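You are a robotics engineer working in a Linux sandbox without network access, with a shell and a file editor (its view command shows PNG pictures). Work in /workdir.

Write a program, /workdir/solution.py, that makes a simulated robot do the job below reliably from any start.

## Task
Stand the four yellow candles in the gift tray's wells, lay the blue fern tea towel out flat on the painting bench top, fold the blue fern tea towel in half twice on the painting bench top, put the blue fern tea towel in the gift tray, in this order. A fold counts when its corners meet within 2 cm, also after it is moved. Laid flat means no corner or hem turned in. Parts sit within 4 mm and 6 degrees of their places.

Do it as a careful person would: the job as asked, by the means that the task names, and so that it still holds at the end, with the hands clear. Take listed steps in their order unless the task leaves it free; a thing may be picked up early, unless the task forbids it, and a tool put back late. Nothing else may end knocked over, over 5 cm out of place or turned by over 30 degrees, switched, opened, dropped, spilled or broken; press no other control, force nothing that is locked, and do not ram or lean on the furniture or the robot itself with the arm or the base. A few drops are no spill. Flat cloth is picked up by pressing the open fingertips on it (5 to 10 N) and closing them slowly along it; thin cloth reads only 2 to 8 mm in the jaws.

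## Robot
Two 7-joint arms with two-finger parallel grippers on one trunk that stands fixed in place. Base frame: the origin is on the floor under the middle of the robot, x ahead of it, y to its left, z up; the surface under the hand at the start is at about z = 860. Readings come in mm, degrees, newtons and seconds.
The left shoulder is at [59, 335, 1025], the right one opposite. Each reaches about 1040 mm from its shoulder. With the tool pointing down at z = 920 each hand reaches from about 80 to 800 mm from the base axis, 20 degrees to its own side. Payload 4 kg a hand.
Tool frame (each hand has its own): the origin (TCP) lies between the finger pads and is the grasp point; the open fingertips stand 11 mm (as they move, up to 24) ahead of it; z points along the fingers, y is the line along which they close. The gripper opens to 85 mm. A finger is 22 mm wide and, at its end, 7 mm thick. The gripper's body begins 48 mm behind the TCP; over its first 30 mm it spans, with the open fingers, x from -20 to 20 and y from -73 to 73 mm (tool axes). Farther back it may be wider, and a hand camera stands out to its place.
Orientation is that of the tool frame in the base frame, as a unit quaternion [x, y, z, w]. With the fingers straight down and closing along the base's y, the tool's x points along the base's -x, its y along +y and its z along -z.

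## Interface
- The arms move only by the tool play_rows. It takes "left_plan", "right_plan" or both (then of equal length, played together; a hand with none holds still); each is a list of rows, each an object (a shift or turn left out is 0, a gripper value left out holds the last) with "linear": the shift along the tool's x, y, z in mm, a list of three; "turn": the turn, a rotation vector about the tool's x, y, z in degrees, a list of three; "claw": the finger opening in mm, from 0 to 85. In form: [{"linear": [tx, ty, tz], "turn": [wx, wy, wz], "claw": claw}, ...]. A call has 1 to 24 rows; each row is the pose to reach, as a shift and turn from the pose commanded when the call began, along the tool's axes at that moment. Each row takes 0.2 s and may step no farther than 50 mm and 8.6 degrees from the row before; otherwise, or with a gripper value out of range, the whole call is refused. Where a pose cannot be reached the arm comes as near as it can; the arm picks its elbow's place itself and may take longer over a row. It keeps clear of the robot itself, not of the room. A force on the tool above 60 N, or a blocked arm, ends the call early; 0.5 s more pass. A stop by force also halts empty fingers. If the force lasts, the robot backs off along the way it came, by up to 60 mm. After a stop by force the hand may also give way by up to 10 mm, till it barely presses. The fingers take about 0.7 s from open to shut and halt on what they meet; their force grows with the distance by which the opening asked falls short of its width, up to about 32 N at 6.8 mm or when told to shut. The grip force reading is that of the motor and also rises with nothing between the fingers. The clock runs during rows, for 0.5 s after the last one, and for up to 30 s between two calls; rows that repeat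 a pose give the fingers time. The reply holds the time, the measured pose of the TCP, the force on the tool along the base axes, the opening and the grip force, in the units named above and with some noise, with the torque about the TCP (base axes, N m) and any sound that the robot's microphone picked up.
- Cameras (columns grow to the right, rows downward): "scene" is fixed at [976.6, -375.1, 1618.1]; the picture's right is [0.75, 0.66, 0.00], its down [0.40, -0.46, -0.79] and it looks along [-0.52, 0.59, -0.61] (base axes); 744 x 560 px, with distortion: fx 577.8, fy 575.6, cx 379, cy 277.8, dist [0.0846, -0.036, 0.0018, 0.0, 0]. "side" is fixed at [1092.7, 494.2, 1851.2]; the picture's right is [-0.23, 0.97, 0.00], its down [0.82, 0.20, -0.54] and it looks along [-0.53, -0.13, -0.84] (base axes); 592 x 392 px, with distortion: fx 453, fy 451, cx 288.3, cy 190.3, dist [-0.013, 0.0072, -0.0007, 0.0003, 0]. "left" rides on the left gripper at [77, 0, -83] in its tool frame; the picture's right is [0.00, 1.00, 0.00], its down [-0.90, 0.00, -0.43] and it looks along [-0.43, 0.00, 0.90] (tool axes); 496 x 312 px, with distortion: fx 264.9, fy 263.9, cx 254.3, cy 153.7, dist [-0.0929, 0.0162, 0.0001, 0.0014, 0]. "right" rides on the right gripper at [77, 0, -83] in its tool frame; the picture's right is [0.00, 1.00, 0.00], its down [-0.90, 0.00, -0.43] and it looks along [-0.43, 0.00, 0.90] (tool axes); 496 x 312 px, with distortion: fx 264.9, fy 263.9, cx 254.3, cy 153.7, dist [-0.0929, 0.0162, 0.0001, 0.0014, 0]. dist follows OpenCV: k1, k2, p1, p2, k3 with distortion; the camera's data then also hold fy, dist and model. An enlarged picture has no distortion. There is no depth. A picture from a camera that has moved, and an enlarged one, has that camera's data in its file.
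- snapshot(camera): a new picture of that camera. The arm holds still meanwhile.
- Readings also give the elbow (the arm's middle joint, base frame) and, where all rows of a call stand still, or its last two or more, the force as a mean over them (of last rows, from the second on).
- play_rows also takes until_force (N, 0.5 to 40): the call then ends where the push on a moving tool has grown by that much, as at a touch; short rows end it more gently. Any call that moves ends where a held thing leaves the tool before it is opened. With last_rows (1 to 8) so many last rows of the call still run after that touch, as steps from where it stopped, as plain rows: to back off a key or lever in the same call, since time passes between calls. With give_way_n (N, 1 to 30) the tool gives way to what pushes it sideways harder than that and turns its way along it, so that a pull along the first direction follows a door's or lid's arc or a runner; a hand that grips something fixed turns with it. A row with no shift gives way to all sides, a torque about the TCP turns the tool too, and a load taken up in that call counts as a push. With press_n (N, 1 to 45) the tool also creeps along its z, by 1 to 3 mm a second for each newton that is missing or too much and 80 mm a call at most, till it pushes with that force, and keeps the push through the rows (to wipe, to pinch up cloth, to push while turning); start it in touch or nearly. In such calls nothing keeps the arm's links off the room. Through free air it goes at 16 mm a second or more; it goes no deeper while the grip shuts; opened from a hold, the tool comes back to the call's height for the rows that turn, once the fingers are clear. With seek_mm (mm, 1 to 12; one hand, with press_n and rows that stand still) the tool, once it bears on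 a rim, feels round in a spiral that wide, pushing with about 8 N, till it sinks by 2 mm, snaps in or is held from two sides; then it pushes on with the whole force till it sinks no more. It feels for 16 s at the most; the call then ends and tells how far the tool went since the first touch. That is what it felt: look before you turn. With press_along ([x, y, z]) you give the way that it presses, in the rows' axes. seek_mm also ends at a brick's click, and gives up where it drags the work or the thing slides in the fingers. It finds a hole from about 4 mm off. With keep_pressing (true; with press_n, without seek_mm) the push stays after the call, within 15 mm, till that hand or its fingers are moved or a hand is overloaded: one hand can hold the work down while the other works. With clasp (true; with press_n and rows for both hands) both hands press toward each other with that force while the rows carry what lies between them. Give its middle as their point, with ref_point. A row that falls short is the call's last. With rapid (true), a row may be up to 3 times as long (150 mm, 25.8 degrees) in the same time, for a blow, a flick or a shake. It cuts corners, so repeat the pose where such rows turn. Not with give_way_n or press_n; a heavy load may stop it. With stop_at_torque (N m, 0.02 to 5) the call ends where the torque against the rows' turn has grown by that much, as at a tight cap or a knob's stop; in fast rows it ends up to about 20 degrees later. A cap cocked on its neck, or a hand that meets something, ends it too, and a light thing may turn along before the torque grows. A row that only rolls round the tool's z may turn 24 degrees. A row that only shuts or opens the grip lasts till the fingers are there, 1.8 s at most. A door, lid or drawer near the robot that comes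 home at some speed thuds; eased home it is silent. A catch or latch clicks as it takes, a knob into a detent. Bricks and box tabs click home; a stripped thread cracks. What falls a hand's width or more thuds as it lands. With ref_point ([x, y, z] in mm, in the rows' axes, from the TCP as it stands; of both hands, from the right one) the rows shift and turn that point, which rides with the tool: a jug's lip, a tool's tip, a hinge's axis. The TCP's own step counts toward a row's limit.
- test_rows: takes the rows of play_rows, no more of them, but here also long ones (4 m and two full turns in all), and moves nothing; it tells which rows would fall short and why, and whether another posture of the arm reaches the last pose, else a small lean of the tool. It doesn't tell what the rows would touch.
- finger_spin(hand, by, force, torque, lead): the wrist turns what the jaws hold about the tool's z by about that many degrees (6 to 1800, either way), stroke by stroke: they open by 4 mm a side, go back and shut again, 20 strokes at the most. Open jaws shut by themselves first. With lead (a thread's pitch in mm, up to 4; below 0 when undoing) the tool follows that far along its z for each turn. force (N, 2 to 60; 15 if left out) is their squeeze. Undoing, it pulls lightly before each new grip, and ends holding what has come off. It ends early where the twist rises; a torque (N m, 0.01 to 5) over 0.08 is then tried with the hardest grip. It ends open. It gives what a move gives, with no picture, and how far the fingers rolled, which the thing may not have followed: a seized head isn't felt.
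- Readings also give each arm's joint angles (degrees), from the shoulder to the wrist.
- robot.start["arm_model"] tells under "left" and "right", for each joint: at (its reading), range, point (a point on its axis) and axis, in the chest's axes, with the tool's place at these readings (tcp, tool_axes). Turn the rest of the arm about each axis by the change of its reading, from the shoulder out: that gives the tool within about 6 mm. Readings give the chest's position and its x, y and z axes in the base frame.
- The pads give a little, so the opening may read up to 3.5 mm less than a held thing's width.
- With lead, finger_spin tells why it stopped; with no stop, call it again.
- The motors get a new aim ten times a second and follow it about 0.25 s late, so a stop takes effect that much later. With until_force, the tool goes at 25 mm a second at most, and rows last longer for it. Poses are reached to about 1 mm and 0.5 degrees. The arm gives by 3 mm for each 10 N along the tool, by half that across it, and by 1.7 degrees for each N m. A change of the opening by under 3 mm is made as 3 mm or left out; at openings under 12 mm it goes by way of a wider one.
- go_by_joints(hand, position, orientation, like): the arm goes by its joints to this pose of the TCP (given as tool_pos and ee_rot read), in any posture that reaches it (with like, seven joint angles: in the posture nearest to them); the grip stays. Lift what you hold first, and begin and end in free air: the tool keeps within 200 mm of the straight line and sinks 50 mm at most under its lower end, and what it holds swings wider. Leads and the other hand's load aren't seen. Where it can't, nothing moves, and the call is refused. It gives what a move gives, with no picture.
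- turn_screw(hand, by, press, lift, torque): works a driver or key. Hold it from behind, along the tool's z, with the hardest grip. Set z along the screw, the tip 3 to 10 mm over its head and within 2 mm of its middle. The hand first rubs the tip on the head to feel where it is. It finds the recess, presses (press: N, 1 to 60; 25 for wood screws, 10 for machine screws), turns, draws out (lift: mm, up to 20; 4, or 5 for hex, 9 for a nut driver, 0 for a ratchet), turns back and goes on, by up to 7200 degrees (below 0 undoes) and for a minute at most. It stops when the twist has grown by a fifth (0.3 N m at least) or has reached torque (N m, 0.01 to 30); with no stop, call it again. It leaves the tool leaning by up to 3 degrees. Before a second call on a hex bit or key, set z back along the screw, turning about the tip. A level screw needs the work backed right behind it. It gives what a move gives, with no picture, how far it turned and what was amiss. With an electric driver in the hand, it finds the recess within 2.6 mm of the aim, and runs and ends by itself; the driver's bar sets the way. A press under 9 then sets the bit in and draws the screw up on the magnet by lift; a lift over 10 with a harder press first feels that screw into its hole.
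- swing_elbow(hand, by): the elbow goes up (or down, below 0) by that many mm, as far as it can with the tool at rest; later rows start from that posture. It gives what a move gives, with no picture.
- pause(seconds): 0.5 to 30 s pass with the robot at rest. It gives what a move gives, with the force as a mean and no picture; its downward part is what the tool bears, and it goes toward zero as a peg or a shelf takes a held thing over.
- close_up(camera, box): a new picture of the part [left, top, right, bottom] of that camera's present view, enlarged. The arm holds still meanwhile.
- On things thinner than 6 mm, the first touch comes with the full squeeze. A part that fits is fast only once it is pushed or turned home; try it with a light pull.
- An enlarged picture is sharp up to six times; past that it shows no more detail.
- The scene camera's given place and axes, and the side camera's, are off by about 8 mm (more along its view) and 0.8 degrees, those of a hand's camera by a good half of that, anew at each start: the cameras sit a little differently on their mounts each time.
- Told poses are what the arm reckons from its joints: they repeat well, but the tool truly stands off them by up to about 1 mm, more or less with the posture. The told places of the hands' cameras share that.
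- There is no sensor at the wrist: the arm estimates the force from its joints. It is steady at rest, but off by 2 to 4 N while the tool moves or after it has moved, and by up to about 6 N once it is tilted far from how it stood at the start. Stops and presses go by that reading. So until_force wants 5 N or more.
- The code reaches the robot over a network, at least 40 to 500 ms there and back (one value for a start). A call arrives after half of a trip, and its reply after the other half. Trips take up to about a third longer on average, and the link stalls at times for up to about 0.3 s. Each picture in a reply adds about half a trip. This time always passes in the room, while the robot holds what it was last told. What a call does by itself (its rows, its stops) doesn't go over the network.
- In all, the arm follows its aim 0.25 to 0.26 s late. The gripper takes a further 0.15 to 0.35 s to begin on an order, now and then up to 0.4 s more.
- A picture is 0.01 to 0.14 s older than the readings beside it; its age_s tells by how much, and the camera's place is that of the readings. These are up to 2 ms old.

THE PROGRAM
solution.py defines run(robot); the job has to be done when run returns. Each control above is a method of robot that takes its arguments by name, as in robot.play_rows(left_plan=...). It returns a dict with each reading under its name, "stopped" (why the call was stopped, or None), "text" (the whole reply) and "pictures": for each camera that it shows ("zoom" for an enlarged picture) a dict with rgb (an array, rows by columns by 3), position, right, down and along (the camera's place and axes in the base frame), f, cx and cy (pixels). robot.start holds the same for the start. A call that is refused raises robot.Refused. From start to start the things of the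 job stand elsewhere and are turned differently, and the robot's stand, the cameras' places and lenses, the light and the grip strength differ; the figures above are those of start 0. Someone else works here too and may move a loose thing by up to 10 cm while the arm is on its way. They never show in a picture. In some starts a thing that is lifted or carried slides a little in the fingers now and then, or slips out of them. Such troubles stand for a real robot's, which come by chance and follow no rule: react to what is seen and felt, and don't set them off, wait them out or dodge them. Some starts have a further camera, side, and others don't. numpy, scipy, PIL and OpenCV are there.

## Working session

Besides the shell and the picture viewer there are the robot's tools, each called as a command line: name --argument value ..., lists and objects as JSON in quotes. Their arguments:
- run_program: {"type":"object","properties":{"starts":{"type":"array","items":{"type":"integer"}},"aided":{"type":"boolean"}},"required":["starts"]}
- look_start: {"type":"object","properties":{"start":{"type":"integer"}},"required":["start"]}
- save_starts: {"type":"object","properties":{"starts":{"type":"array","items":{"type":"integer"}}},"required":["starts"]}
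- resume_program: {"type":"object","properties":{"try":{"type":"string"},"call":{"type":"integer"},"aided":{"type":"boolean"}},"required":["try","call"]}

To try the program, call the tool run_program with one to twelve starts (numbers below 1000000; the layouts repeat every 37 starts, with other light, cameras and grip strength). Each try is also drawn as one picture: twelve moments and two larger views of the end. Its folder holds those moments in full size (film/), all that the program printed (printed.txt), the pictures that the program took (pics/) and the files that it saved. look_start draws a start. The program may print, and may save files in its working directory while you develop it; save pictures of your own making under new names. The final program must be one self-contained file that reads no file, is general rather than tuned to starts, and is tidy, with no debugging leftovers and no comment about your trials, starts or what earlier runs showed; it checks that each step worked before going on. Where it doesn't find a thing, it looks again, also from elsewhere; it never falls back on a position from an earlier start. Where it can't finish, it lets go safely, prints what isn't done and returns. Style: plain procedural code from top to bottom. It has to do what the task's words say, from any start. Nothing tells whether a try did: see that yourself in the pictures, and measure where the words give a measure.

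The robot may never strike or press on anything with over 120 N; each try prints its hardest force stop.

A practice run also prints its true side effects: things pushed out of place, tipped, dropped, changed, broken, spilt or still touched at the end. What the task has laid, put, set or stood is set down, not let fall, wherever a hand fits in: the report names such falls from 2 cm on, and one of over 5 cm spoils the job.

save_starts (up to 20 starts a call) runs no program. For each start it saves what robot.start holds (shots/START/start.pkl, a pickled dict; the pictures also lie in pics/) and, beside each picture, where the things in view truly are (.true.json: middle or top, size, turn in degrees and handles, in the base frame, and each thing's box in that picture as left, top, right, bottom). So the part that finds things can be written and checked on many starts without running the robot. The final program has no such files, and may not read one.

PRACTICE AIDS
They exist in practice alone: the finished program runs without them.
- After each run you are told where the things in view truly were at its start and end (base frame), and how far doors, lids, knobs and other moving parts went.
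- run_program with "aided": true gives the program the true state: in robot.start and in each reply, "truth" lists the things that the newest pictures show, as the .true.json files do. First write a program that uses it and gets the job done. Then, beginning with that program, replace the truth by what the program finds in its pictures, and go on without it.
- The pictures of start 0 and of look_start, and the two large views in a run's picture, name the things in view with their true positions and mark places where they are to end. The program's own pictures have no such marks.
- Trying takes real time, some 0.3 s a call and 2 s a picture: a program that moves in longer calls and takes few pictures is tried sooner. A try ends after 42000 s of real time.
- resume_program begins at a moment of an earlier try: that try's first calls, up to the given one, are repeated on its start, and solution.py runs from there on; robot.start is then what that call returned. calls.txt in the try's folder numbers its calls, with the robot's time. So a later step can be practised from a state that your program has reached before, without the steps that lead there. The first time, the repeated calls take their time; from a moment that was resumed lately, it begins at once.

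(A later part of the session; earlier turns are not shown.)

```bash
cd /workdir && sed -n 1,300p src/f_towel.py
```

```text
# ---------------------------------------------------------------- pinching cloth
# A hold is (point, yaw, cant). At a hem, the outer finger stands on the bench and gathers all layers; the cant,
# a lean toward the cloth, keeps it down there. With both fingers on the cloth only the top layer is taken.

# Strokes over a pleat: each point's distance ahead of where the pinch let go, its height, and the fingers' opening.
UNROLL = ((0.0, 36.0, 50.0), (-38.0, 36.0, 16.0), (-38.0, 9.0, 16.0), (-3.0, 9.0, 16.0), (10.0, 6.0, 16.0), (10.0, 36.0, 16.0))
FLATTEN = ((-20.0, 36.0, 16.0), (-20.0, 13.0, 16.0), (3.0, 10.0, 16.0), (15.0, 3.0, 16.0))
WIPE = ((10.0, 9.0, 30.0), (30.0, 7.0, 30.0), (42.0, 3.0, 30.0))


def lean_for(hand, point, yaw):
    """The least lean about the fingers' closing line with which the hand reaches this point of the bench."""
    way = along(yaw) * np.sign(along(yaw) @ along(azimuth(hand, point)))
    lean = next((lean for lean in range(0, 40, 2) if reachable(hand, at(point, BENCH + 15.0), lean * way)), 40.0)
    return lean * way


def on_cloth(hand, hold, height, claw=None):
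    """A waypoint with the fingertips' lowest edge this high over the hold."""
    point, yaw, cant = hold
    tilt = lean_for(hand, point, yaw)
    lean = np.linalg.norm(tilt)
    return to(at(point + unit(tilt) * min(lean, 8.0), BENCH + height + 11.0 * np.sin(np.radians(lean))), yaw, tilt + cant, claw)


def corner_hold(hand, corner, end, turn, top_only):
    """The cost and the hold with which this hand best takes a corner that is then carried to the end and turned by that much.

    The pleat is best along the long hem, with the camera outward."""
    hems = np.array([corner["long"], corner["short"]])
    pleats = [((1.0, 0.0), (22.0, 14.0), (0.0, 1.0), 6.0 * ("tip" in corner)), ((1.0, 1.0), (23.0, 23.0), (0.3, 0.3), 5.0 * ("tip" not in corner)),
              ((0.0, 1.0), (14.0, 22.0), (1.0, 0.0), 7.0), ((-1.0, 1.0), (14.0, 14.0), (0.7, 0.7), 9.0)]
    holds = []
    for way, insets, inward, cost in pleats:
        point = corner["place"] + (insets + 17.0 * top_only * np.array(inward)) @ hems
        for yaw, extra in ((heading(way @ hems) + 180.0, 0.0), (heading(way @ hems), 3.0)):
            yaw = near_yaw(hand, point, yaw)
            wound = max(abs(yaw - azimuth(hand, point)), abs(yaw + turn - azimuth(hand, end)))
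            lean = np.linalg.norm(lean_for(hand, point, yaw))
            extra += sum(15.0 for tried in state["tried"] if np.linalg.norm(tried - point) < 25.0)
            holds.append((cost + extra + 0.6 * lean + 1.5 * max(lean - 16.0, 0.0) + max(wound - 145.0, 0.0),
                          (point, yaw, 1.5 * (not top_only) * (inward @ hems))))
    return min(holds, key=lambda hold: hold[0])


def holding(hands=HANDS):
    return [hand for hand in hands if 0.6 < reading(hand, "finger_gap") < 25.0]


def check_hold(hands):
    if len(holding(hands)) < len(hands):
        raise Setback("the cloth is not in the fingers")


def hover(robot, holds, claw):
    """Bring the hands over their holds."""
    if len(holds) == 2:
        rise(robot, HANDS, 100.0)
        move(robot, {hand: on_cloth(hand, hold, 130.0, claw) for hand, hold in holds.items()})
    else:
        (hand, hold), = holds.items()
        come_to(robot, hand, on_cloth(hand, hold, 130.0, claw), hold[0])


def pinch(robot, holds, towel=None):
    """Press the open fingertips on the cloth, and shut them along it. Given a map, first sees that it still holds good."""
    state["tried"] += [hold[0] for hold in holds.values()]
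    hover(robot, holds, 50.0)
    hand = list(holds)[-1]
    if towel is not None:
        check_unmoved(robot, hand, towel, holds[hand][0])
    floor = 0.0 if towel is None else towel["level"] - BENCH - 2.0
    move(robot, {hand: [on_cloth(hand, hold, floor + height) for height in (25.0, 3.0)] for hand, hold in holds.items()})
    press_and_shut(robot, list(holds))


def press_and_shut(robot, hands):
    keep(robot.play_rows(**{hand + "_plan": [{}, {}, {}, {"claw": 0.0}] for hand in hands}, press_n=9.5))
    check_hold(hands)


def draw_taut(robot, widest):
    """Part the hands, to this width at the most, till the hem between them is taut. Returns the width to carry it with."""
    tips = np.array([pose_of(hand)[0] for hand in HANDS])
    check_hold(HANDS)
    move(robot, {hand: to(tips.mean(0) + SIDE[hand] * widest / 2 * unit(tips[0] - tips[1])) for hand in HANDS}, speed=14.0, until_force=5.5)
    check_hold(HANDS)
    return np.linalg.norm(pose_of("left")[0] - pose_of("right")[0]) - 5.0


def iron(robot, lines, level, strokes):
    """Stroke a hem down along each hand's line (a point and a way), and press it."""
    paths = {hand: [] for hand in lines}
    for hand, (point, way) in lines.items():
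        for ahead, height, claw in strokes:
            tip = at(point + ahead * way, level + height)
            slopes = np.abs(tool_axes(pose_of(hand)[1], within_reach(hand, tip, np.zeros(2)))[2, :2])
            paths[hand].append(to(tip + slopes @ [11.0, claw / 2 + 7.0] * UP, None, 0.0, claw))
    move(robot, paths, speed=70.0)
    keep(robot.play_rows(**{hand + "_plan": [{}] * 5 for hand in lines}, press_n=8.0))


def put_cloth_down(robot):
    """Bring what the hands hold in the air down on the place for spreading, and let go."""
    tips = {hand: pose_of(hand)[0] for hand in holding()}
    if any(tip[2] > BENCH + 30.0 or tip[0] < state["edge"] + 20.0 for tip in tips.values()):
        shift = state["place"] - np.mean(list(tips.values()), axis=0)[:2]
        heights = {hand: max(tip[2], BENCH + 120.0) for hand, tip in tips.items()}
        attempt(move, robot, {hand: [to(at(tip, heights[hand])), to(at(tip[:2] + shift - [40.0, 0.0], heights[hand]), None, 0.0),
                                     to(at(tip[:2] + shift + [110.0, 0.0], BENCH + 15.0))] for hand, tip in tips.items()}, within=80.0)
    grip(robot, HANDS, 60.0)


# ---------------------------------------------------------------- laying the towel flat

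def fetch(robot, towel):
    """Take the towel by its middle from the tray or near it, and bring it back to the place for spreading."""
    wells, row, across = tray_axes()
    room = np.minimum(ndimage.distance_transform_edt(towel["cloth"]) * STEP, np.abs((towel["points"] - wells[:2]) @ across[:2]) - 50.0)
    hand, hold = state["tray hand"], (towel["points"][np.unravel_index(room.argmax(), room.shape)], heading(row), 0.0)
    hover(robot, {hand: hold}, 50.0)
    move(robot, {hand: on_cloth(hand, hold, 85.0)})
    touch_down(robot, hand, BENCH)
    press_and_shut(robot, [hand])
    move(robot, {hand: to(at(hold[0], BENCH + 430.0))}, within=80.0)
    put_cloth_down(robot)


def drag(robot, towel, corners, let_go, may_slide):
    """Draw a corner along the bench, so that the cloth opens behind it. Returns where it was left.

    A corner that lies the wrong way round for that is first lifted till the towel hangs free."""
    toward_tray = np.sign(state["tray side"][1])
    plans = []
    for way, lifted in [(toward_tray, True)] + ([(1.0, False), (-1.0, False)] if may_slide else []):
        for corner in corners + pointed_tips(towel):
            turn = wrap(-90.0 * way - heading(corner["long"] + corner["short"]))
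            hem_side = along(heading(corner["long"]) + turn)[0] * ("tip" not in corner)
            end = state["place"] + [-55.0 * hem_side, state["room"][way]]
            shoulder = SHOULDER["left" if way > 0 else "right"]
            end[0] = min(end[0], max(shoulder[0] + np.sqrt(max(690.0 ** 2 - (end[1] - shoulder[1]) ** 2, 0.0)), state["edge"] + 70.0))
            travel, lead = way * (np.array([end, corner["place"]]) - towel["middle"])[:, 1]
            worth = 50.0 * corner["score"]
            if not lifted:
                worth += 0.12 * min(travel, 400.0) + 0.4 * min(lead - 40.0, 0.0) - 0.1 * abs(turn) - 0.6 * max(abs(turn) - 70.0, 0.0)
            worth -= 25.0 * any(np.linalg.norm(corner["place"] - place) < 60.0 for place in let_go)
            worth -= 100.0 * (corner["place"][0] < state["edge"] + 10.0)
            top = at(state["place"] + [0.0, state["room"][way] - 480.0 * way], BENCH + 400.0)
            for hand in HANDS:
                cost, hold = corner_hold(hand, corner, end, turn, lifted and towel["open"] < 0.56)
                far = max(np.linalg.norm(end - SHOULDER[hand][:2]) - 700.0, 0.0)
                far += 4.0 * lifted * max(np.linalg.norm((top - SHOULDER[hand])[:2]) - 650.0, 0.0)
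                plans.append((worth - cost - 0.05 * far, hand, hold, turn, end, top if lifted else None))
    _, hand, hold, turn, end, top = max(plans, key=lambda plan: plan[0])
    pinch(robot, {hand: hold})
    point, yaw = hold[0], hold[1] + turn
    before = end - 130.0 * unit(end - (towel["middle"] if top is None else top[:2]))
    if top is None:
        path = [to(at(point + 40.0 * unit(before - point), BENCH + 60.0))]
    else:
        path = [to(at(point, BENCH + 90.0)), to(at((point + towel["middle"]) / 2, BENCH + 330.0)), to(top, yaw, 0.0)]
    outermost = max(point, end, key=lambda place: -SIDE[hand] * place[1])
    move(robot, {hand: path, other(hand): stand_by(other(hand), outermost)}, speed=200.0, within=60.0, idle=other(hand))
    move(robot, {hand: [to(at(before, BENCH + 55.0), yaw, 0.0), to(at(end, BENCH + 7.0), yaw, 0.0)]}, speed=200.0)
    grip(robot, [hand], 50.0)
    return [end]


def hem_pairs(towel, corners, let_go):
    """Pairs of places that may lie on one long hem, each with a measure of doubt."""
    tips = [tip for tip in pointed_tips(towel) if any(np.linalg.norm(tip["place"] - place) < 50.0 for place in let_go)
            and all(np.linalg.norm(tip["place"] - corner["place"]) > 40.0 for corner in corners)]
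    for corner in corners:
        end = hem_end(towel, corner)
        met = [second for second in corners if np.linalg.norm(second["place"] - end["place"]) < 30.0 and second["long"] @ end["long"] > 0.7]
        doubt = 0.25 * max(TOWEL_LENGTH - 10.0 - end["length"], 0.0) + 25.0 * (1.0 - corner["score"])
        if met:
            yield corner, met[0], doubt + 25.0 * (1.0 - met[0]["score"])
        elif end["length"] > 315.0:
            yield corner, end, doubt + 22.0
        for second in corners + tips:
            toward = second["place"] - corner["place"]
            if "tip" in second:
                hems = [along(heading(second["long"] + second["short"]) + side) for side in (45.0, -45.0)]
                long, short = sorted(hems, key=lambda way: way @ toward)
                second = dict(second, long=long, short=short)
            askew = abs(wrap(heading(corner["long"]) - heading(toward))) + abs(wrap(heading(second["long"]) - heading(-toward)))
            yield corner, second, 8.0 + 0.5 * askew + 25.0 * (2.0 - corner["score"] - max(second["score"], 0.7))


def ferns_between(towel, first, second):
    """The white area, in square mm, along the line from one corner to the other. A long hem that lies on top has none."""
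    hem = second["place"] - first["place"]
    inward = along(heading(hem) + 90.0)
    offsets = towel["points"][towel["white"]] - first["place"]
    u, v = offsets @ unit(hem), offsets @ inward * np.sign(inward @ (first["short"] + second["short"]))
    return np.sum((u > 45.0) & (u < np.linalg.norm(hem) - 45.0) & (v > 0.0) & (v < 16.0)) * STEP ** 2


def long_hem(towel, corners, let_go):
    """How both hands best take one long hem: each hand's hold and turn. None where no such hem shows."""
    plans = []
    for *pair, doubt in hem_pairs(towel, [corner for corner in corners if corner["score"] > 0.6], let_go):
        pair = dict(zip(HANDS, sorted(pair, key=lambda corner: -corner["place"][1])))
        hem = pair["left"]["place"] - pair["right"]["place"]
        if not 255.0 < np.linalg.norm(hem) < 465.0 or hem[1] < 140.0:
            continue
        doubt += 25.0 * all(any(np.linalg.norm(corner["place"] - place) < 60.0 for place in let_go) for corner in pair.values())
        doubt += np.clip(0.05 * (ferns_between(towel, *pair.values()) - 120.0), 0.0, 40.0)
        holds = {}
        for hand, corner in pair.items():
            turn = wrap(-90.0 * SIDE[hand] - heading(corner["long"]))
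            cost, hold = corner_hold(hand, corner, state["place"] + [0.0, SIDE[hand] * 180.0], turn, 0.46 < towel["open"] < 0.56)
            doubt += 0.7 * cost + 100.0 * (hold[0][0] < state["edge"] + 16.0)
            holds[hand] = hold, turn
        plans.append((doubt, holds))
    doubt, holds = min(plans, key=lambda plan: plan[0], default=(np.inf, None))
    return holds if doubt < 72.0 else None


def lay(robot, holds):
    """Hang the towel taut from both hands, and draw it over the bench's near edge onto the top. Returns where they left it."""
    edge, middle = state["edge"], state["place"][1]
    points = {hand: hold[0] for hand, (hold, _) in holds.items()}

    def both(*places):
        return {hand: [to([edge + ahead, middle + SIDE[hand] * width / 2, BENCH + height], hold[1] + turn, 0.0)
                       for ahead, width, height in places] for hand, (hold, turn) in holds.items()}

    pinch(robot, {hand: hold for hand, (hold, _) in holds.items()})
    width = np.clip(0.93 * np.linalg.norm(points["left"] - points["right"]), 205.0, 360.0)
    move(robot, {hand: [to(at(points[hand], BENCH + 60.0)), *path] for hand, path in both((100.0, width, 270.0)).items()})
    width = draw_taut(robot, 430.0)
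    move(robot, both((-40.0, width, 280.0), (-40.0, width, 110.0), (30.0, width, 60.0), (190.0, width, 35.0), (260.0, width, 6.0)), speed=200.0)
    tips = {hand: pose_of(hand)[0][:2] + [0.0, 5.0 * SIDE[hand]] for hand in HANDS}
    grip(robot, HANDS, 50.0)
    iron(robot, {hand: (tip, along(0.0)) for hand, tip in tips.items()}, BENCH + 1.0, UNROLL + FLATTEN)
    return [tip + [PLEAT, 0.0] for tip in tips.values()]


def spread_corners(towel, corners):
    """Where the towel lies spread and square to the robot: its near and its far pair of corners, left first. Otherwise None."""
    corners = sorted([corner for corner in corners if corner["score"] > 0.6][:4], key=lambda corner: -corner["place"][1])
    if len(corners) < 4 or towel["open"] < 0.88:
        return None
    pairs = list(zip(*(sorted(side, key=lambda corner: corner["place"][0]) for side in (corners[:2], corners[2:]))))
    near, far = np.array([[corner["place"] for corner in pair] for pair in pairs])
    if np.linalg.norm(far - near, axis=1).min() < TOWEL_WIDTH - 18.0 or abs(heading(near[0] + far[0] - near[1] - far[1]) - 90.0) > 20.0:
        return None
    return pairs if near[:, 0].min() > state["edge"] + 12.0 else None


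def unevenness(pair, opposite):
    """By how much a long hem or the short ones fall short of their lengths, or its corners of lying square and flat."""
    sides = [np.linalg.norm(a["place"] - b["place"]) for a, b in zip(pair, opposite)]
    return max(TOWEL_LENGTH - np.linalg.norm(pair[0]["place"] - pair[1]["place"]), np.ptp(sides) + 6.0, TOWEL_WIDTH + 8.0 - min(sides),
               300.0 * (1.0 - min(corner["score"] for corner in pair)))


def smooth(robot, pair):
    """Stroke both corners of a long hem outward, and draw them apart till it is straight."""
    hem = pair[0]["place"] - pair[1]["place"]
    pull = max(TOWEL_LENGTH - np.linalg.norm(hem), 0.0) / 2 + 1.0

    def both(inset, height, shift=0.0):
        return {hand: on_cloth(hand, (corner["place"] + inset * (corner["long"] + corner["short"]) + SIDE[hand] * shift * unit(hem),
                                      heading(SIDE[hand] * hem), 0.0), height, 0.0) for hand, corner in zip(HANDS, pair)}

    rise(robot, HANDS, 100.0)
    move(robot, both(45.0, 110.0))
    move(robot, both(45.0, 9.0))
    move(robot, both(13.0, 5.0), speed=60.0)
    rows = {hand: row_to(hand, pose_of(hand)[0] + at(SIDE[hand] * pull * unit(hem), 0.0), tool_frame(hand)[1], None) for hand in HANDS}
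    keep(robot.play_rows(**{hand + "_plan": [{}] * 5 + [{"linear": [share * shift for shift in row["linear"]]} for share in (0.25, 0.5, 0.75, 1.0)]
                            for hand, row in rows.items()}, press_n=5.0))


def lay_flat(robot, slides):
    """Spread the towel till it lies flat. Returns its map, and its near and far pair of corners."""
    let_go, near, hoped, allowed = [], state["towel"].mean(0)[:2], 0.0, 14.0
    strokes = stalls = 0
    while state["reading"]["t"] < PATIENCE:
        try:
            towel = look_at_towel(robot, state["towel hand"], near)
            wells, _, across = tray_axes()
            if (wells[:2] - towel["middle"]) @ across[:2] < 170.0:
                fetch(robot, towel)
                near = state["place"]
                continue
            corners = towel_corners(towel)
            pairs = spread_corners(towel, corners)
            if pairs is not None:
                flaws = [unevenness(*pairs), unevenness(*pairs[::-1])]
                if towel["open"] > 0.965 and max(flaws) < allowed:
                    return towel, *pairs
                if strokes < 2:
                    strokes, allowed, near = strokes + 1, allowed + 1.5, towel["middle"]
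                    smooth(robot, pairs[int(flaws[1] + 0.1 * (strokes == 1) > flaws[0])])
```

```bash
cd /workdir && sed -n 300,600p src/f_towel.py; cat dev/e10.py; cat dev/build.sh
```

```text
                    smooth(robot, pairs[int(flaws[1] + 0.1 * (strokes == 1) > flaws[0])])
                    continue
            stalls, strokes, hoped = stalls + (towel["open"] < hoped), 0, 0.0
            holds = long_hem(towel, corners, let_go) if stalls < 2 else None
            if holds is None:
                let_go = drag(robot, towel, corners, let_go, stalls < 2 and (slides == 0 or slides < 2 and towel["open"] > 0.56))
                near, slides, stalls = let_go[0] + 200.0 * unit(state["place"] - let_go[0]), (slides + 1) % 3, 0
            else:
                let_go, near, hoped = lay(robot, holds), state["place"], min(towel["open"] + 0.04, 0.93)
            state["tried"] = []
        except Setback as setback:
            print("Spreading the towel again:", setback)
            put_cloth_down(robot)
    raise GiveUp("the towel would not lie flat")


def find_room(robot):
    """Choose the place on the bench for spreading and folding: beside the tray, where both hands reach."""
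    way = np.sign(state["tray side"][1])
    hand = state["towel hand"] = "right" if way > 0 else "left"
    rise(robot, HANDS, 150.0)
    move(robot, {other(hand): parked(other(hand))}, within=150.0)
    state["edge"] = find_edge(robot, hand)
    tray = way * tray_axes()[0][1]
    apart = np.clip(tray, 355.0, 627.0)
    state["place"] = np.array([state["edge"] + 160.0, way * (tray - apart)])
    state["room"] = {way: way * min(apart - 200.0, 330.0), -way: -way * 280.0}
    state["tried"] = []


# ---------------------------------------------------------------- folding the towel and putting it in the tray

ARC = ((0.06, 0.3), (0.28, 0.8), (0.55, 1.0), (0.8, 0.62), (0.95, 0.22), (1.0, 0.0))      # shares of a fold's length and height


def over_arc(starts, ends, way, low, height, arc):
    """Each hand's waypoints along a part of the arc from its start to its end, each a point and a heading.

    The hands come down leaning into the fold, so that the hem falls forward from them."""
    return {hand: [to(at(start + share * (ends[hand][0] - start), low + raised * height),
                      yaw + share * wrap(ends[hand][1] - yaw), -25.0 * share * way) for share, raised in arc]
            for hand, (start, yaw) in starts.items()}


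def lay_down(robot, paths, way, level):
    """Follow the paths to the end of a fold, let go, and wipe the hem flat. Returns the lines that were wiped."""
    move(robot, paths, speed=150.0)
    check_hold(list(paths))
    lines = {hand: (pose_of(hand)[0][:2], way) for hand in paths}
    grip(robot, list(paths), 30.0)
    iron(robot, lines, level, WIPE)
    return lines


def corner_near(robot, hand, place):
    """The place of the flat corner that this hand's camera sees near this one."""
    corners = towel_corners(towel_map(snapshot(robot, hand), place, 80.0))
    return next((corner["place"] for corner in corners if corner["score"] > 0.5 and np.linalg.norm(corner["place"] - place) < 35.0), place)


def fold_lengthwise(robot, towel, near, far):
    """With both hands, draw the towel nearer and fold its near long hem onto the far one. Returns the strip's middle and its way."""
    near, far = (np.array([corner["place"] for corner in pair]) for pair in (near, far))
    half = np.linalg.norm(near[0] - near[1]) / 2 - 22.0

    def beside(hem, offset):
        way = unit(hem[0] - hem[1])
        return {hand: (hem.mean(0) + SIDE[hand] * half * way + offset * along(heading(way) - 90.0), heading(SIDE[hand] * way)) for hand in HANDS}

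    ahead = unit((far - near).sum(0))
    holds = {hand: (*start, 1.5 * ahead) for hand, start in beside(near, 14.0).items()}
    pinch(robot, holds, towel)
    move(robot, {hand: to(at(hold[0], BENCH + 30.0)) for hand, hold in holds.items()}, speed=120.0)
    half = max(draw_taut(robot, 2 * half + 26.0) / 2, half + 2.0)       # the middle of a slack hem flops back
    far = far - max(far[:, 0].min() - state["edge"] - 165.0, GATHER) * ahead
    starts = beside(far, PLEAT - TOWEL_WIDTH)
    move(robot, over_arc(starts, beside(far, -PLEAT), ahead, BENCH + 13.0, 80.0, ARC[:3]), speed=120.0)
    check_hold(HANDS)
    far = np.array([corner_near(robot, hand, place) for hand, place in zip(HANDS, far)])
    lay_down(robot, over_arc(starts, beside(far, -PLEAT), ahead, BENCH + 13.0, 80.0, ARC[3:]), ahead, BENCH + 2.0)
    return far.mean(0) - TOWEL_WIDTH / 4 * ahead, unit(far[0] - far[1])


def fold_across(robot, towel, ends):
    """Fold the strip's end that is nearer to the tray onto its other end. Returns the middle and the way to the open end."""
    first, second = sorted(ends, key=lambda end: -end["place"] @ state["tray side"][:2])
    point, way = first["place"] - 14.0 * first["out"], second["out"]
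    end = second["place"] - (GATHER + PLEAT + 6.0) * way + [2.0, 0.0]
    hand = min(HANDS, key=lambda hand: np.linalg.norm([point, end] - SHOULDER[hand][:2], axis=1).max())
    side = 90.0 * np.sign(way[1])
    start = point, heading(-first["out"]) - side
    pinch(robot, {hand: (*start, -2.5 * first["out"])}, towel)
    move(robot, {other(hand): stand_by(other(hand), max(point, end, key=lambda place: -SIDE[hand] * place[1]))}, idle=other(hand))
    end = lay_down(robot, over_arc({hand: start}, {hand: (end, heading(way) - side)}, way, BENCH + 16.0, 120.0, ARC), way, BENCH + 5.0)[hand][0]
    rise(robot, [hand], 40.0)
    iron(robot, {hand: (end + (TOWEL_WIDTH / 4 - 13.0) * along(heading(way) - side), way)}, BENCH + 6.0, FLATTEN)
    return end + (PLEAT - TOWEL_LENGTH / 4) * way, way


def scoop_place(near):
    """The hand, and the point of the bench's edge near this one, with which the towel is best taken by its faces."""
    wells, _, across = tray_axes()
    plans = []
    for hand in HANDS:
        for y in near[1] + np.arange(-400.0, 400.0, 10.0):
            point = np.array([state["edge"], y, BENCH])
            wrist = point - WRIST_TO_TIP * tool_axes(0.0, SCOOP)[:, 2]
            if (wells - point) @ across > 225.0 and reachable(hand, point, SCOOP, 270.0) and np.linalg.norm(wrist - SHOULDER[other(hand)]) > 190.0:
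                far = max(np.linalg.norm(wells + 120.0 * across - SHOULDER[hand]) - 650.0, 0.0)
                plans.append((abs(y - near[1]) + 3.0 * far + 40.0 * (hand != state["tray hand"]), hand, point[:2]))
    return min(plans, key=lambda plan: plan[0])[1:]


def slide(robot, hand, towel, point, way, stop, turn):
    """Press on this point of the folded towel, whose open end is that way, and slide it to the stop with this turn."""
    yaw = min((near_yaw(hand, point, heading(side * way)) for side in (1.0, -1.0)),
              key=lambda yaw: max(abs(yaw - azimuth(hand, point)), abs(yaw + turn - azimuth(hand, stop))))
    hover(robot, {hand: (point, yaw, 0.0)}, 85.0)
    check_unmoved(robot, hand, towel, point)
    move(robot, {hand: [on_cloth(hand, (point, yaw, 0.0), towel["level"] - BENCH + height) for height in (15.0, -10.0)]})
    keep(robot.play_rows(**{hand + "_plan": [{}] * 4}, press_n=5.0))
    level = pose_of(hand)[0][2]
    move(robot, {hand: [to(at(point + 0.6 * (stop - point), level), yaw + turn, 0.0), to(at(stop, level))]}, speed=70.0, within=30.0, press_n=5.0)


def scoop(robot, hand, point):
    """Pass one finger under the end that hangs over the edge at this point, raise it, and shut the other on it."""
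    yaw = min((90.0, -90.0), key=lambda yaw: abs(wrap(yaw - azimuth(hand, point))))
    fingers = tool_axes(yaw, SCOOP)[:, 2]
    upward = np.array([-fingers[2], 0.0, fingers[0]])

    def lower_tip(back, height, claw):
        return to(at(point - [back, 0.0], BENCH + height) + 13.0 * (claw / 85.0) ** 3 * fingers + claw / 2 * upward, yaw, SCOOP, claw)

    come_to(robot, hand, lower_tip(65.0, 90.0, 85.0), point)
    move(robot, {hand: [lower_tip(60.0, -44.0, 85.0), lower_tip(25.0, -44.0, 85.0)]}, speed=150.0)
    move(robot, {hand: [lower_tip(2.0, -44.0, 85.0), *(lower_tip(2.0, -2.0, claw) for claw in (85.0, 70.0, 55.0, 40.0, 24.0))]}, speed=50.0)
    grip(robot, [hand], 0.0)
    check_hold([hand])


def lift(robot, hand):
    """Raise the scooped towel till it hangs over the bench, and see that all its layers are held."""
    tip, yaw, _ = pose_of(hand)
    move(robot, {hand: [to(at(tip + [10.0, 0.0, 0.0], BENCH + 70.0)), to(at(tip + [65.0, 0.0, 0.0], BENCH + 170.0), yaw, SCOOP / 2),
                        to(at(tip + [115.0, 0.0, 0.0], BENCH + 260.0), yaw, 0.0)]}, speed=150.0)
    check_hold([hand])
    view = snapshot(robot, hand)
    if blue(view).sum(1).max() > 0.6 * view["matrix"][0, 0]:
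        raise Setback("a layer of the towel hangs out")


def towel_goal():
    """The middle of the towel's place in the tray, and the way along it."""
    wells, row, across = tray_axes()
    return (wells + 120.0 * across)[:2], row[:2]


def tray_moved(view, finger_row):
    """Whether a candle's top is missing from its place, of those that neither the towel nor the fingers hide."""
    red, _, cool = tones(view)
    wrong = ((cool - red < 0.3) & (yellow(view) < 0.5)).astype(np.float32)
    wrong[int(finger_row):] = 0.0
    return any(sample(view, wrong, grid(well, 8.0, TRAY_FLOOR + CANDLE_LENGTH, 2.0)).mean() > 0.7 for well in state["wells"])


def put_in_tray(robot, hand):
    """Draw the hanging towel over the tray's far rim into its place."""
    turn = pose_of(hand)[1]
    for _ in range(3):
        goal, row = towel_goal()
        yaw = turn + heading(row)
        move(robot, {hand: to(at(goal + 165.0 * row, BENCH + 250.0), yaw, 0.0)}, speed=150.0)
        check_hold([hand])
        if not tray_moved(snapshot(robot, hand), state["finger row"][hand]):
            break
        look_at_tray(robot, hand, laden=True)
    else:
        raise Setback("the tray is not where it was seen")
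    end = goal - (TOWEL_LENGTH / 4 - OVERHANG - 8.0) * row
    lean = next((lean for lean in (40.0, 30.0, 20.0) if reachable(hand, at(end - 32.0 * row, TRAY_FLOOR), lean * row, 270.0)), 10.0)
    move(robot, {hand: [to(at(goal + ahead * row, BENCH + height), yaw, 0.0) for ahead, height in ((165.0, 185.0), (110.0, 140.0))]
                 + [to(at(end + ahead * row, TRAY_FLOOR + height), yaw, lean * row) for ahead, height in ((90.0, 70.0), (30.0, 32.0), (0.0, 14.0))]}, speed=100.0)
    grip(robot, [hand], 20.0)
    attempt(move, robot, {hand: [to(at(end - 32.0 * row, TRAY_FLOOR + 45.0)), to(at(end - 32.0 * row, BENCH + 120.0), yaw, 0.0)]}, speed=100.0)


def unfilled(towel, size):
    """The share of the rectangle round the towel that is bare."""
    return 1.0 - towel["open"] * TOWEL_LENGTH * TOWEL_WIDTH / size.prod()


def strip_flaw(towel, size, axes, ends):
    """Below 1 where the towel is folded once with its hems together: a full outline, and a straight, whole stripe at each end."""
    stripes = [max((end["bend"] - 3.5) / 3.0, abs(end["span"] - 126.5) / 7.5, (end["hem"] - STRIPE) / 5.5, abs(end["out"] @ axes[1]) / 0.1)
               for end in ends]
    return max(abs(size[0] - TOWEL_LENGTH) / 12.0, (unfilled(towel, size) - 0.02) / 0.065, *stripes)


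def packet_flaw(towel, size, end, overhanging):
    """Below 1 where the towel is folded twice with its corners together. An end that droops over the edge tells little."""
    stripe = max((end["bend"] - 3.5) / 6.5, abs(end["span"] - 129.0) / 12.0, (end["hem"] - STRIPE) / 15.0, abs(size[0] - 187.0) / 13.0)
    return max((unfilled(towel, size) - 0.02) / 0.08, stripe / (2.5 if overhanging else 1.0))


def pack_towel(robot):
    """Spread the towel, fold it twice and put it in the tray. What it looks like after each step decides the next one."""
    stage, allowed, nudges = "crumpled", 0.85, 0
    while state["reading"]["t"] < PATIENCE:
        try:
            if stage in ("crumpled", "spoilt"):
                flat, stage = lay_flat(robot, 2 * (stage == "spoilt")), "crumpled"
                (near, way), stage, allowed = fold_lengthwise(robot, *flat), "strip", allowed + 0.15
            if stage == "strip":
                towel = look_at_towel(robot, state["towel hand"], near, 400.0, BENCH + 3.0)
                near, axes, size = outline_box(towel, way)
                ends = [striped_end(towel, near + side * size[0] / 2 * axes[0], side * axes[0]) for side in (1.0, -1.0)]
                if strip_flaw(towel, size, axes, ends) > allowed:
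                    stage = "spoilt"
                    continue
                (near, way), stage = fold_across(robot, towel, ends), "packet"
            if stage == "in the tray":
                towel = look_at_towel(robot, state["tray hand"], near, 330.0, TRAY_FLOOR + 6.0)
            else:
                towel = look_at_towel(robot, state["towel hand"], near, 300.0, BENCH + 5.0)
            near, (way, _), size = outline_box(towel, way)
            point = near + (TOWEL_LENGTH / 2 - size[0] / 2 - OVERHANG - INSET) * way
            goal, row = towel_goal()
            if packet_flaw(towel, size, striped_end(towel, near + size[0] / 2 * way, way), stage == "at the edge") > allowed:
                stage = "spoilt"
            elif stage == "in the tray":
                turn = wrap(heading(-row) - heading(way))
                if np.linalg.norm(near - goal) < 12.0 + 4.0 * nudges and abs(turn) < 6.0 + 2.0 * nudges:
                    return
                nudges += 1
                slide(robot, state["tray hand"], towel, near, way, goal, turn)
                near, way = goal, -row
            elif stage == "packet" or abs(point[0] - INSET - state["edge"]) > 6.0 or abs(way[1]) > 0.12:
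                hand, stop = scoop_place(point)
                slide(robot, hand, towel, point, way, stop + [INSET, 0.0], wrap(180.0 - heading(way)))
                near, way, stage = stop + [60.0, 0.0], along(180.0), "at the edge"
            else:
                hand = scoop_place(point)[0]
                scoop(robot, hand, np.array([state["edge"], point[1]]))
                stage = "spoilt"        # until it has been laid down
                lift(robot, hand)
                put_in_tray(robot, hand)
                near, way, stage = towel_goal()[0], -towel_goal()[1], "in the tray"
        except Setback as setback:
            print("Taking up the towel again:", setback)
            put_cloth_down(robot)
    raise GiveUp("its folds would not hold")


def run(robot):
    keep(robot.start)
    learn_lenses(robot)
    undone = "the candles are not all in their wells, and the towel is not folded and in the tray"
    try:
        unwind_wrists(robot)
        survey(robot)
        share_out(robot)
        stand_candles(robot)
        undone = "the towel is not folded and in the tray"
        find_room(robot)
        pack_towel(robot)
        undone = "the candles are no longer all in their wells"
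        stand_candles(robot)
    except (GiveUp, Setback) as trouble:
        print("Not done: %s (%s)." % (undone, trouble))
        if "place" in state:
            put_cloth_down(robot)
    attempt(rise, robot, HANDS, 200.0)
trace('striped_end','mounting_error','outline_box','corner_near','strip_flaw','packet_flaw','unevenness','tray_moved','draw_taut','find_candle','scoop_place')
def gs(tag,hs): log(tag,*['%s z%.0f gap %.1f gf %.0f F%s'%(h[0],pose_of(h)[0][2]-860,reading(h,'finger_gap'),reading(h,'grasp_force'),reading(h,'force').round().astype(int).tolist()) for h in hs])
_pinch=pinch
def pinch(robot,holds,*a):
    log('pinch',fmt({h:v[:2] for h,v in holds.items()}))
    try: _pinch(robot,holds,*a)
    finally: gs('  shut',holds)
_look=look_at_towel
def look_at_towel(robot,hand,near,*a,**k):
    t=_look(robot,hand,near,*a,**k)
    log('SEE area %.3f'%t['open'],hand,fmt(state['error'][hand]),'level',t['level'])
    if 'truth' not in state: return t
    q=tcorners(robot,None)
    if t['open']<.3 and t['level']>863: log('  spread %.0f'%max(np.linalg.norm(a-b) for a,b in combinations(q,2)))
    elif t['level']>862.5: log('  pairs %.0f %.0f'%(np.linalg.norm(q[0]-q[1]),np.linalg.norm(q[2]-q[3])))
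    return t
_tc=towel_corners
def towel_corners(t):
    r=_tc(t); log('  seen',[(c['place'].round().astype(int).tolist(),round(c['score'],2)) for c in r if c['score']>.45]); return r
def mark(*names):
    for n in names:
        def mk(n,f):
            def w(*a,**k): log('DO',n); return f(*a,**k)
            return w
        globals()[n]=mk(n,globals()[n])
mark('smooth','lay','drag','fold_lengthwise','fold_across','slide','fetch','lift','scoop','put_in_tray','stand_up','put_in_well')
_mv=move
def move(robot,paths,*a,**k):
    r=_mv(robot,paths,*a,**k)
    if k.get('within')==60. and len(list(paths.values())[0])==3: log('  lifted')
    if k.get('speed')==50.: gs('  under',paths)
    return r
_ut=untwist
def untwist(robot,hand):
    j=reading(hand,'joint angles'); _ut(robot,hand)
    if abs(j[0])>120 or abs(j[2])>60: log('untwist',hand,fmt(j),fmt(reading(hand,'joint angles')))
_fr=find_room
def find_room(robot):
    tcandles(); _fr(robot); log('room',fmt(state['place']))
_fw=find_wells
def find_wells(v,n,*a):
    r=_fw(v,n,*a)
    if a==(200.,): log('  wells',None if r is None else fmt(r[0].mean(0)-state['wells'].mean(0)))
    return r
_li=lift
def lift(robot,hand):
    try: _li(robot,hand)
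    finally: gs('  hanging',[hand])
PATIENCE=800.
_run=run
def run(robot):
    import traceback
    try: _run(robot)
    except Exception: log('CRASH',traceback.format_exc()[-700:]); _print('CRASH')
    log('END')
cd /workdir; cat src/[a-y]*.py dev/dbg.py dev/$1.py > solution.py; python3 -c "import solution"
```

```bash
cd /workdir && cat dev/dbg.py; cat dev/lg.sh; cat dev/fv.py; cat dev/k10.py; cat dev/seq.py; cat dev/xlib.py; cat dev/zz.py; ls runs/042_start39; ls runs/042_start39/pics | wc -l
```

```text
import time
STARTS={(356, 410, 1201): 0, (373, -49, 1204): 1, (342, 158, 1208): 2, (390, 449, 1128): 3, (408, 476, 1140): 4, (344, 150, 1204): 5, (417, 194, 1164): 6, (414, 199, 1158): 7, (416, 196, 1108): 8, (385, 252, 1168): 9, (361, 105, 1165): 10, (271, 609, 1189): 11, (386, 250, 1155): 12, (432, 157, 1141): 13, (356, 292, 1175): 14, (325, 435, 1208): 15, (370, 70, 1182): 16, (391, 242, 1142): 17, (401, 226, 1145): 18, (357, 118, 1157): 19, (376, 264, 1151): 20, (352, 296, 1201): 21, (433, 154, 1114): 22, (387, 247, 1187): 23, (296, 589, 1198): 24, (367, 82, 1176): 25, (342, 422, 1199): 26, (335, 546, 1154): 27, (354, 128, 1196): 28, (332, 177, 1213): 29, (454, 432, 1127): 30, (411, 486, 1161): 31, (444, 313, 1112): 32, (366, 279, 1212): 33, (420, 187, 1160): 34, (334, 174, 1194): 35, (309, 214, 1210): 36}
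T0=time.time()
def which(robot):
    p=np.array(robot.start['left_tool_pos'])
    return STARTS[min(STARTS,key=lambda k:np.linalg.norm(p-k))]
def log(*a):
    with open('log.txt','a') as f: print('[%.1f/%.0f]'%(state['reading']['t'],time.time()-T0),*a,file=f)
def brief(tag,hs=HANDS):
    log(tag,*["| %s %s F%s gap %.1f gf %.1f"%(h[0],pose_of(h)[0].round(1).tolist(),reading(h,'force').tolist(),reading(h,'finger_gap'),reading(h,'grasp_force')) for h in hs])
_keep=keep
def keep(r):
    if r.get('truth'):
        for t in r['truth']:
            if 'votive' not in t['name']: state.setdefault('truth',{})[t['name']+('_top' if 'top' in t else '')]=t
        state['truth_all']=r['truth']
    r=_keep(r)
    if r.get('stopped') and 'as was asked' not in r['stopped']: log('STOP',r['stopped'][:90])
    return r
def snap(robot,c): return keep(robot.snapshot(camera=c))['pictures'][c]
def tw(): return state['truth']['blue fern tea towel']
def tcorners(robot,cam='scene'):
    if cam: snap(robot,cam)
    t=tw(); log('corners',np.array(t['own_corners'],int).tolist(),'open',t['lies_open'],'top',t['top_z']); return np.array(t['own_corners'])
def zoom(robot,P,cam='side',half=50):
    p=robot.start['pictures'][cam]
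    d=np.array(P,float)-p['position']; z=d@p['along']; u=p['f']*(d@p['right'])/z+p['cx']; v=p['f']*(d@p['down'])/z+p['cy']
    H,W=p['rgb'].shape[:2]; hv=half*H/W
    u=np.clip(u,half,W-half);v=np.clip(v,hv,H-hv)
    return keep(robot.close_up(camera=cam,box=[int(u-half),int(v-hv),int(u+half),int(v+hv)]))['pictures']['zoom']
def fmt(x):
    if isinstance(x,np.ndarray): return str(np.round(x,2 if np.abs(x).max(initial=0)<=1.01 else 1).tolist()) if x.size<=16 else '<%s>'%(x.shape,)
    if isinstance(x,(float,np.floating)): return '%.2f'%x
    if isinstance(x,dict): return '{'+','.join('%s:%s'%(k,fmt(v)) for k,v in x.items())+'}' if 'rgb' not in x else 'view'
    if isinstance(x,(list,tuple)): return '('+','.join(fmt(v) for v in x[:8])+')'
    if callable(x) or hasattr(x,'play_rows'): return ''
    return str(x)
def trace(*names,args=False,hands=False):
    for n in names:
        def mk(n,f):
            def w(*a,**k):
                r=f(*a,**k)
                log(n,*([fmt(list(a)),fmt(k)] if args else []),'->',fmt(r))
                if hands:
                    hs=[h for h in HANDS if any(isinstance(x,(str,list,tuple,dict)) and (h==x if isinstance(x,str) else any(isinstance(y,str) and y==h for y in x)) for x in a)]
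                    brief('   ',hs)
                return r
            return w
        globals()[n]=mk(n,globals()[n])
_move=move
def move(robot,paths,*a,**k):
    try: return _move(robot,paths,*a,**k)
    except Setback as e:
        if 'fell' in str(e): log('SHORT',fmt(paths)); brief('  '); log(state['reading']['text'][:400].replace('\n',' '))
        raise
_print=print
def print(*a,**k):
    if 'file' in k: return _print(*a,**k)
    log('PRINT',*[str(x)[:110] for x in a])
def tcandles(tag='true'):
    log(tag,[(c['centre'],c['tilt']) for c in state.get('truth_all',[]) if 'votive' in c['name']])
#!/bin/sh
# compact log view: lg.sh run_dir [pattern]
grep -vE "${2:-^$}" $1/log.txt | sed -E 's/^\[([0-9]+)\.[0-9]\/[0-9]+\]/\1/; s/\.0([],) ])/\1/g; s/, /,/g' | cut -c1-${3:-170}
# fv.py level run... : raw zoom pictures of the strips (863), packets (865) or trays (878)
exec(open('/workdir/dev/seq.py').read().split("if __name__")[0])
ims=[]; n=int(os.environ.get('K',1)); W=int(os.environ.get('W',400))
for d in sys.argv[2:]:
    Z=zooms(d); z=[(f,k) for i,(f,k) in enumerate(Z) if k.get('level',862)==float(sys.argv[1]) and Z[i-1][1]['level']!=k['level']][:n]
    for f,k in z:
        im=cv2.imread(f)[...,::-1]; im=cv2.resize(im,(W,int(W*.63)),interpolation=cv2.INTER_AREA)
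        if sys.argv[1]=='863': im=im[int(W*.08):int(W*.55)]
        ims.append(lab(im,'%s t%s %s'%(d[-7:],k['t'],k['note'])))
        print(d[-7:],k['t'],str(k['Q']).replace(' ',''))
save(ims,int(os.environ.get('N',4)))
exec(open('/workdir/dev/k7.py').read().split("if __name__=='__main__':\n  for d")[0])
# true corners of strips and packets in their own frame
for d in sys.argv[1:]:
    Z=zooms(d)
    for f,k in Z:
        if k['level']<862.5: continue
        t=tmap(f,k); q=np.array(k['Q'],float); strip=k['level']==863; c=t['points'][t['cloth']].mean(0)
        m,ax,sz=outline_box(t,np.array([0,1.]) if strip else q[:,:2].mean(0)-c)
        if strip: 
            u=(q[:,:2]-m)@ax.T; u[:,0]=np.abs(u[:,0])-187; u[:,1]-=60
        else:
            u=(q[:,:2]-m)@ax.T; u[:,1]*=np.sign(u[:,1].mean()); u-=sz/2
        z=q[:,2]-k['level']+5
        print(d[5:8],d.split('start')[1].rjust(2),k['t'].rjust(3),int(k['level']),sz.round().astype(int).tolist(),np.column_stack([u,z]).round().astype(int).tolist(),k['note'].split(')')[0][2:])
# seq.py run_dir... : plan views of every towel look with true corners (digits) and next pinch points
exec(open('/workdir/dev/off.py').read())
import re,ast
def looks(d):
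    L=open(d+'/log.txt').read().split('\n'); out=[]
    for l in L:
        if ' SEE ' in l:
            out.append({'t':l[1:l.index('.')],'pinch':[],'note':''})
            if '[' in l[8:]: out[-1]['err']=np.array(ast.literal_eval(l[l.index('[',8):l.rindex(']')+1])); out[-1]['level']=float(l.split()[-1])
        elif out and ' corners ' in l and 'Q' not in out[-1]:
            out[-1]['Q']=ast.literal_eval(l[l.index('[[' ):l.index(']]')+2]); out[-1]['open']=l.split('open ')[1].split()[0]
        elif out and ' pinch ' in l:
            out[-1]['pinch']+=[(h,float(x),float(y),float(a)) for h,x,y,a in re.findall(r'(left|right):\(\[([-\d.]+), ([-\d.]+)\],([-\d.]+)',l)]
        elif out and 'PRINT' in l: out[-1]['note']+=' !'+l.split('again:')[-1][4:20]
        elif out and ' DO ' in l: out[-1]['note']+=' '+l.split()[-1][:6]
        elif out and 'lifted' in l: out[-1]['note']+='^'
        elif out and (' spread ' in l or ' pairs ' in l): out[-1]['note']+=' ('+l.split(None,2)[2]+')'
    return out
def zooms(d):
    ks=looks(d); return list(zip(pics(d,'_zoom')[-len(ks):],ks)) if ks else []
def plan(f,k,half=(200,260),step=1.7,err=np.zeros(6)):
    v=lens(loadpic(f),k.get('err',err)); H,W=v['rgb'].shape[:2]
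    c=on_plane(v,[[W/2,H/2]],BENCH)[0]; P=grid(c,half,k.get('level',862),step)
    im=np.ascontiguousarray(sample(v,v['rgb'],P)[::-1,::-1]); H,W=im.shape[:2]
    px=lambda p:(int(W-1-(p[1]-P[0,0,1])/step),int(H-1-(p[0]-P[0,0,0])/step))
    for i,q in enumerate(k.get('Q',[])): cv2.putText(im,str(i),tuple(np.add(px(q),(-4,4)).tolist()),0,0.4,(255,60,60),1)
    for h,x,y,a in k['pinch']:
        p=np.array([x,y]); cv2.line(im,px(p-20*along(a+90)),px(p+20*along(a+90)),(0,255,0) if h=='left' else (255,0,255),2)
    cv2.putText(im,k['note'],(1,H-4),0,0.42,(0,0,0),3);cv2.putText(im,k['note'],(1,H-4),0,0.42,(255,255,255),1)
    return lab(im,'%s t%s %s'%(f.split('/')[-3][9:],k['t'],k.get('open')))
if __name__=='__main__':
    rows=[]; n=int(os.environ.get('N',9)); step=float(os.environ.get('STEPMM',3))
    for d in sys.argv[1:]:
        d,_,sl=d.partition('@')
        rows+=[plan(f,k,step=step,half=(175,250)) for f,k in eval('zooms(d)[%s]'%(sl or ':'))]
    save(rows,n)
import fcntl,os
def pop():
    with open('/workdir/dev/queue.txt','r+') as f:
        fcntl.flock(f,fcntl.LOCK_EX); L=f.read().strip().split('\n'); f.seek(0); f.truncate(); f.write('\n'.join(L[1:])+'\n')
    return L[0]
def gs(tag,hs): log(tag,*['%s z%.1f F%.0f gap %.1f gf %.0f'%(h[0],pose_of(h)[0][2]-860,reading(h,'force')[2],reading(h,'finger_gap'),reading(h,'grasp_force')) for h in hs])
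def resume(robot):
    keep(robot.start)
    robot.start.setdefault('pictures',{})
    for c in ('left','right','scene'): robot.start['pictures'][c]=snap(robot,c)
    learn_lenses(robot); state['edge']=tb()[0]-440; state['finger row']={h:190 for h in HANDS}
    X,Y=tb()[:2]; state['tried']=[]; state['tray side']=np.array([0,1.,0]); state['tray hand']='left'; state['towel hand']='right'
    state['wells']=np.array([[X-295+k*58.5,Y+27,RACK] for k in (-1.5,-.5,.5,1.5)])
    tray=Y+27; apart=np.clip(tray,355,627); state['place']=np.array([state['edge']+160,tray-apart]); state['room']={1.:min(apart-200,330),-1.:-280.}
def tb(): return state['truth']['painting bench top_top']['top']
def Q(robot,tag=None):
    snap(robot,'scene'); q=np.array(tw()['own_corners'],float)
    if tag: log(tag,q.astype(int).tolist(),'top',tw()['top_z'],'spread %.0f'%max(np.linalg.norm(a-b) for a,b in combinations(q,2)))
    return q
def up(robot,hs,z): move(robot,{h:to(at(pose_of(h)[0],860+z)) for h in hs},speed=150.)
def run(robot):
    line=pop(); resume(robot); log('EXP',line)
    try: exec(line,globals(),{'robot':robot})
    except (Setback,GiveUp) as e: print(e)
exec(open('/workdir/dev/off.py').read())
ims=[]
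for d in sys.argv[2:]:
    d,_,sl=d.partition('@')
    fs=eval('pics(d,"_zoom")[%s]'%(sl or ':')); ims+=[lab(cv2.imread(f)[...,::-1],d[5:]+' '+os.path.basename(f)[:3]) for f in fs]
save(ims,int(sys.argv[1]),int(os.environ.get('W',400)))
calls.txt
film
film.png
log.txt
pics
printed.txt
solution.py
172
```

```bash
cd /workdir && cat runs/042_start39/log.txt | cut -c1-220 | head -70
```

```text
[16.7/39] mounting_error -> [5.7, 7.2, 3.9, 0.3, -0.3, 0.2]
[34.5/76] mounting_error -> [0.6, -1.2, 5.4, -0.1, 0.4, 0.7]
[44.1/92] find_candle -> ([382.0, 137.1, 894.0],[0.0, 0.0, 1.0])
[51.1/104] DO put_in_well
[66.7/136] find_candle -> ([669.9, 125.7, 877.5],[1.0, -0.06, -0.0])
[76.7/156] DO stand_up
[93.6/191] find_candle -> ([453.7, -108.7, 894.0],[0.0, 0.0, 1.0])
[98.6/202] PRINT Beginning a candle again: the candle was missed
[107.2/220] find_candle -> ([555.9, 61.6, 877.5],[-0.06, -1.0, -0.0])
[118.0/238] DO stand_up
[135.7/273] find_candle -> ([409.6, -191.2, 894.0],[0.0, 0.0, 1.0])
[141.1/283] DO put_in_well
[164.5/342] find_candle -> ([491.0, 51.7, 877.5],[-0.11, -0.99, -0.0])
[175.4/359] DO stand_up
[193.9/392] find_candle -> ([425.8, -216.6, 877.5],[-0.6, 0.8, 0.0])
[193.9/392] PRINT Beginning a candle again: the candle did not stay standing
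[200.3/401] find_candle -> ([421.2, -48.5, 877.5],[0.38, -0.93, -0.0])
[211.3/417] DO stand_up
[227.4/446] find_candle -> ([482.6, -82.0, 894.0],[0.0, 0.0, 1.0])
[233.0/455] DO put_in_well
[271.6/546] PRINT Beginning a candle again: the candle does not go into its well
[284.5/575] find_candle -> ([481.4, -83.4, 894.0],[0.0, 0.0, 1.0])
[290.8/587] DO put_in_well
[316.4/639] find_candle -> ([425.9, -216.4, 877.5],[-0.6, 0.8, 0.0])
[332.1/668] DO stand_up
[335.0/672] STOP stopped in row 11 (left hand): the held thing left the tool; the commanded pose is now the
[335.0/672] PRINT Beginning a candle again: stopped in row 11 (left hand): the held thing left the tool; the commanded pose is now the measured one
[346.2/695] find_candle -> ([438.1, -185.8, 877.5],[-1.0, 0.08, 0.0])
[359.9/716] DO stand_up
[382.0/756] find_candle -> ([482.0, -80.3, 894.0],[0.0, 0.0, 1.0])
[387.6/765] DO put_in_well
[402.8/801] true [([400.0, 225.0, 902.0], 0), ([573.0, 221.0, 902.0], 0), ([449.0, 236.0, 900.0], 66), ([517.0, 222.0, 902.0], 0)]
[414.1/819] untwist right [50.0, 31.2, 88.9, 59.1, -20.0, 105.7, -52.5] [12.4, 16.9, 6.6, 57.2, 15.7, 104.6, -81.8]
[414.1/820] room [510.4, -137.9]
[418.0/829] SEE area 0.297 right [5.7, 7.2, 3.9, 0.3, -0.3, 0.2] level 862.0
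[418.0/829] corners [[375, -458, 878], [505, -483, 861], [632, -387, 878], [429, -333, 861]] open 0.31 top 916.0
[418.0/829]   seen [([429, -334], 0.65), ([381, -478], 0.46)]
[418.0/829] DO drag
[418.0/830] pinch {right:([439.0, -358.1],79.48)}
[427.7/860]   shut r z2 gap 3.3 gf 26 F[1, 1, 9]
[446.2/935] SEE area 0.744 right [5.7, 7.2, 3.9, 0.3, -0.3, 0.2] level 862.0
[446.2/935] corners [[339, -215, 863], [434, -318, 861], [729, -93, 861], [555, 48, 861]] open 0.75 top 893.0
[446.2/936]   seen [([338, -213], 1.0), ([434, -315], 1.0), ([724, -92], 1.0)]
[446.2/936] DO lay
[446.2/936] pinch {left:([691.9, -92.3],-0.28),right:([445.5, -291.4],31.87)}
[459.1/1003]   shut l z4 gap 2.9 gf 6 F[-2, -1, 9] r z2 gap 5.5 gf 2 F[0, 2, 10]
[465.1/1056] draw_taut -> 326.39
[488.3/1174] SEE area 0.934 right [5.7, 7.2, 3.9, 0.3, -0.3, 0.2] level 862.0
[488.3/1174] corners [[419, -337, 863], [652, -315, 861], [656, 42, 873], [403, 37, 865]] open 0.94 top 876.0
[488.3/1174]   seen [([404, 39], 1.0), ([419, -335], 1.0), ([647, -318], 0.78), ([654, 46], 0.61)]
[488.3/1174] DO lay
[488.3/1174] pinch {left:([417.4, 16.3],88.95),right:([430.2, -311.4],-83.12)}
[501.8/1230]   shut l z1 gap 2.9 gf 26 F[2, -1, 10] r z0 gap 3.3 gf 7 F[-1, 1, 8]
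[506.2/1260] draw_taut -> 331.84
[528.1/1359] SEE area 1.001 right [5.7, 7.2, 3.9, 0.3, -0.3, 0.2] level 862.0
[528.1/1359] corners [[640, -328, 869], [389, -322, 867], [387, 49, 861], [640, 43, 870]] open 1.0 top 872.0
[528.1/1359]   seen [([389, 50], 1.0), ([388, -322], 1.0), ([641, -329], 1.0), ([644, 46], 1.0)]
[528.1/1359] unevenness -> 8.66
[528.1/1359] unevenness -> 8.22
[528.1/1359] DO fold_lengthwise
[528.1/1359] pinch {left:([403.3, 27.6],89.85),right:([402.5, -299.7],-90.15)}
[539.0/1392]   shut l z1 gap 2.4 gf 26 F[0, 2, 11] r z0 gap 2.4 gf 26 F[1, 1, 8]
[542.4/1417] draw_taut -> 329.13
[545.1/1460]   seen [([527, 39], 1.0)]
[545.1/1460] corner_near -> [526.9, 38.6]
[545.1/1469]   seen [([525, -326], 1.0)]
[545.1/1469] corner_near -> [524.8, -326.2]
[562.0/1595] SEE area 0.498 right [5.7, 7.2, 3.9, 0.3, -0.3, 0.2] level 863.0
[562.0/1595] corners [[527, -333, 867], [527, -331, 869], [529, 42, 869], [526, 39, 867]] open 0.51 top 874.0
[562.0/1595]   pairs 3 5
```

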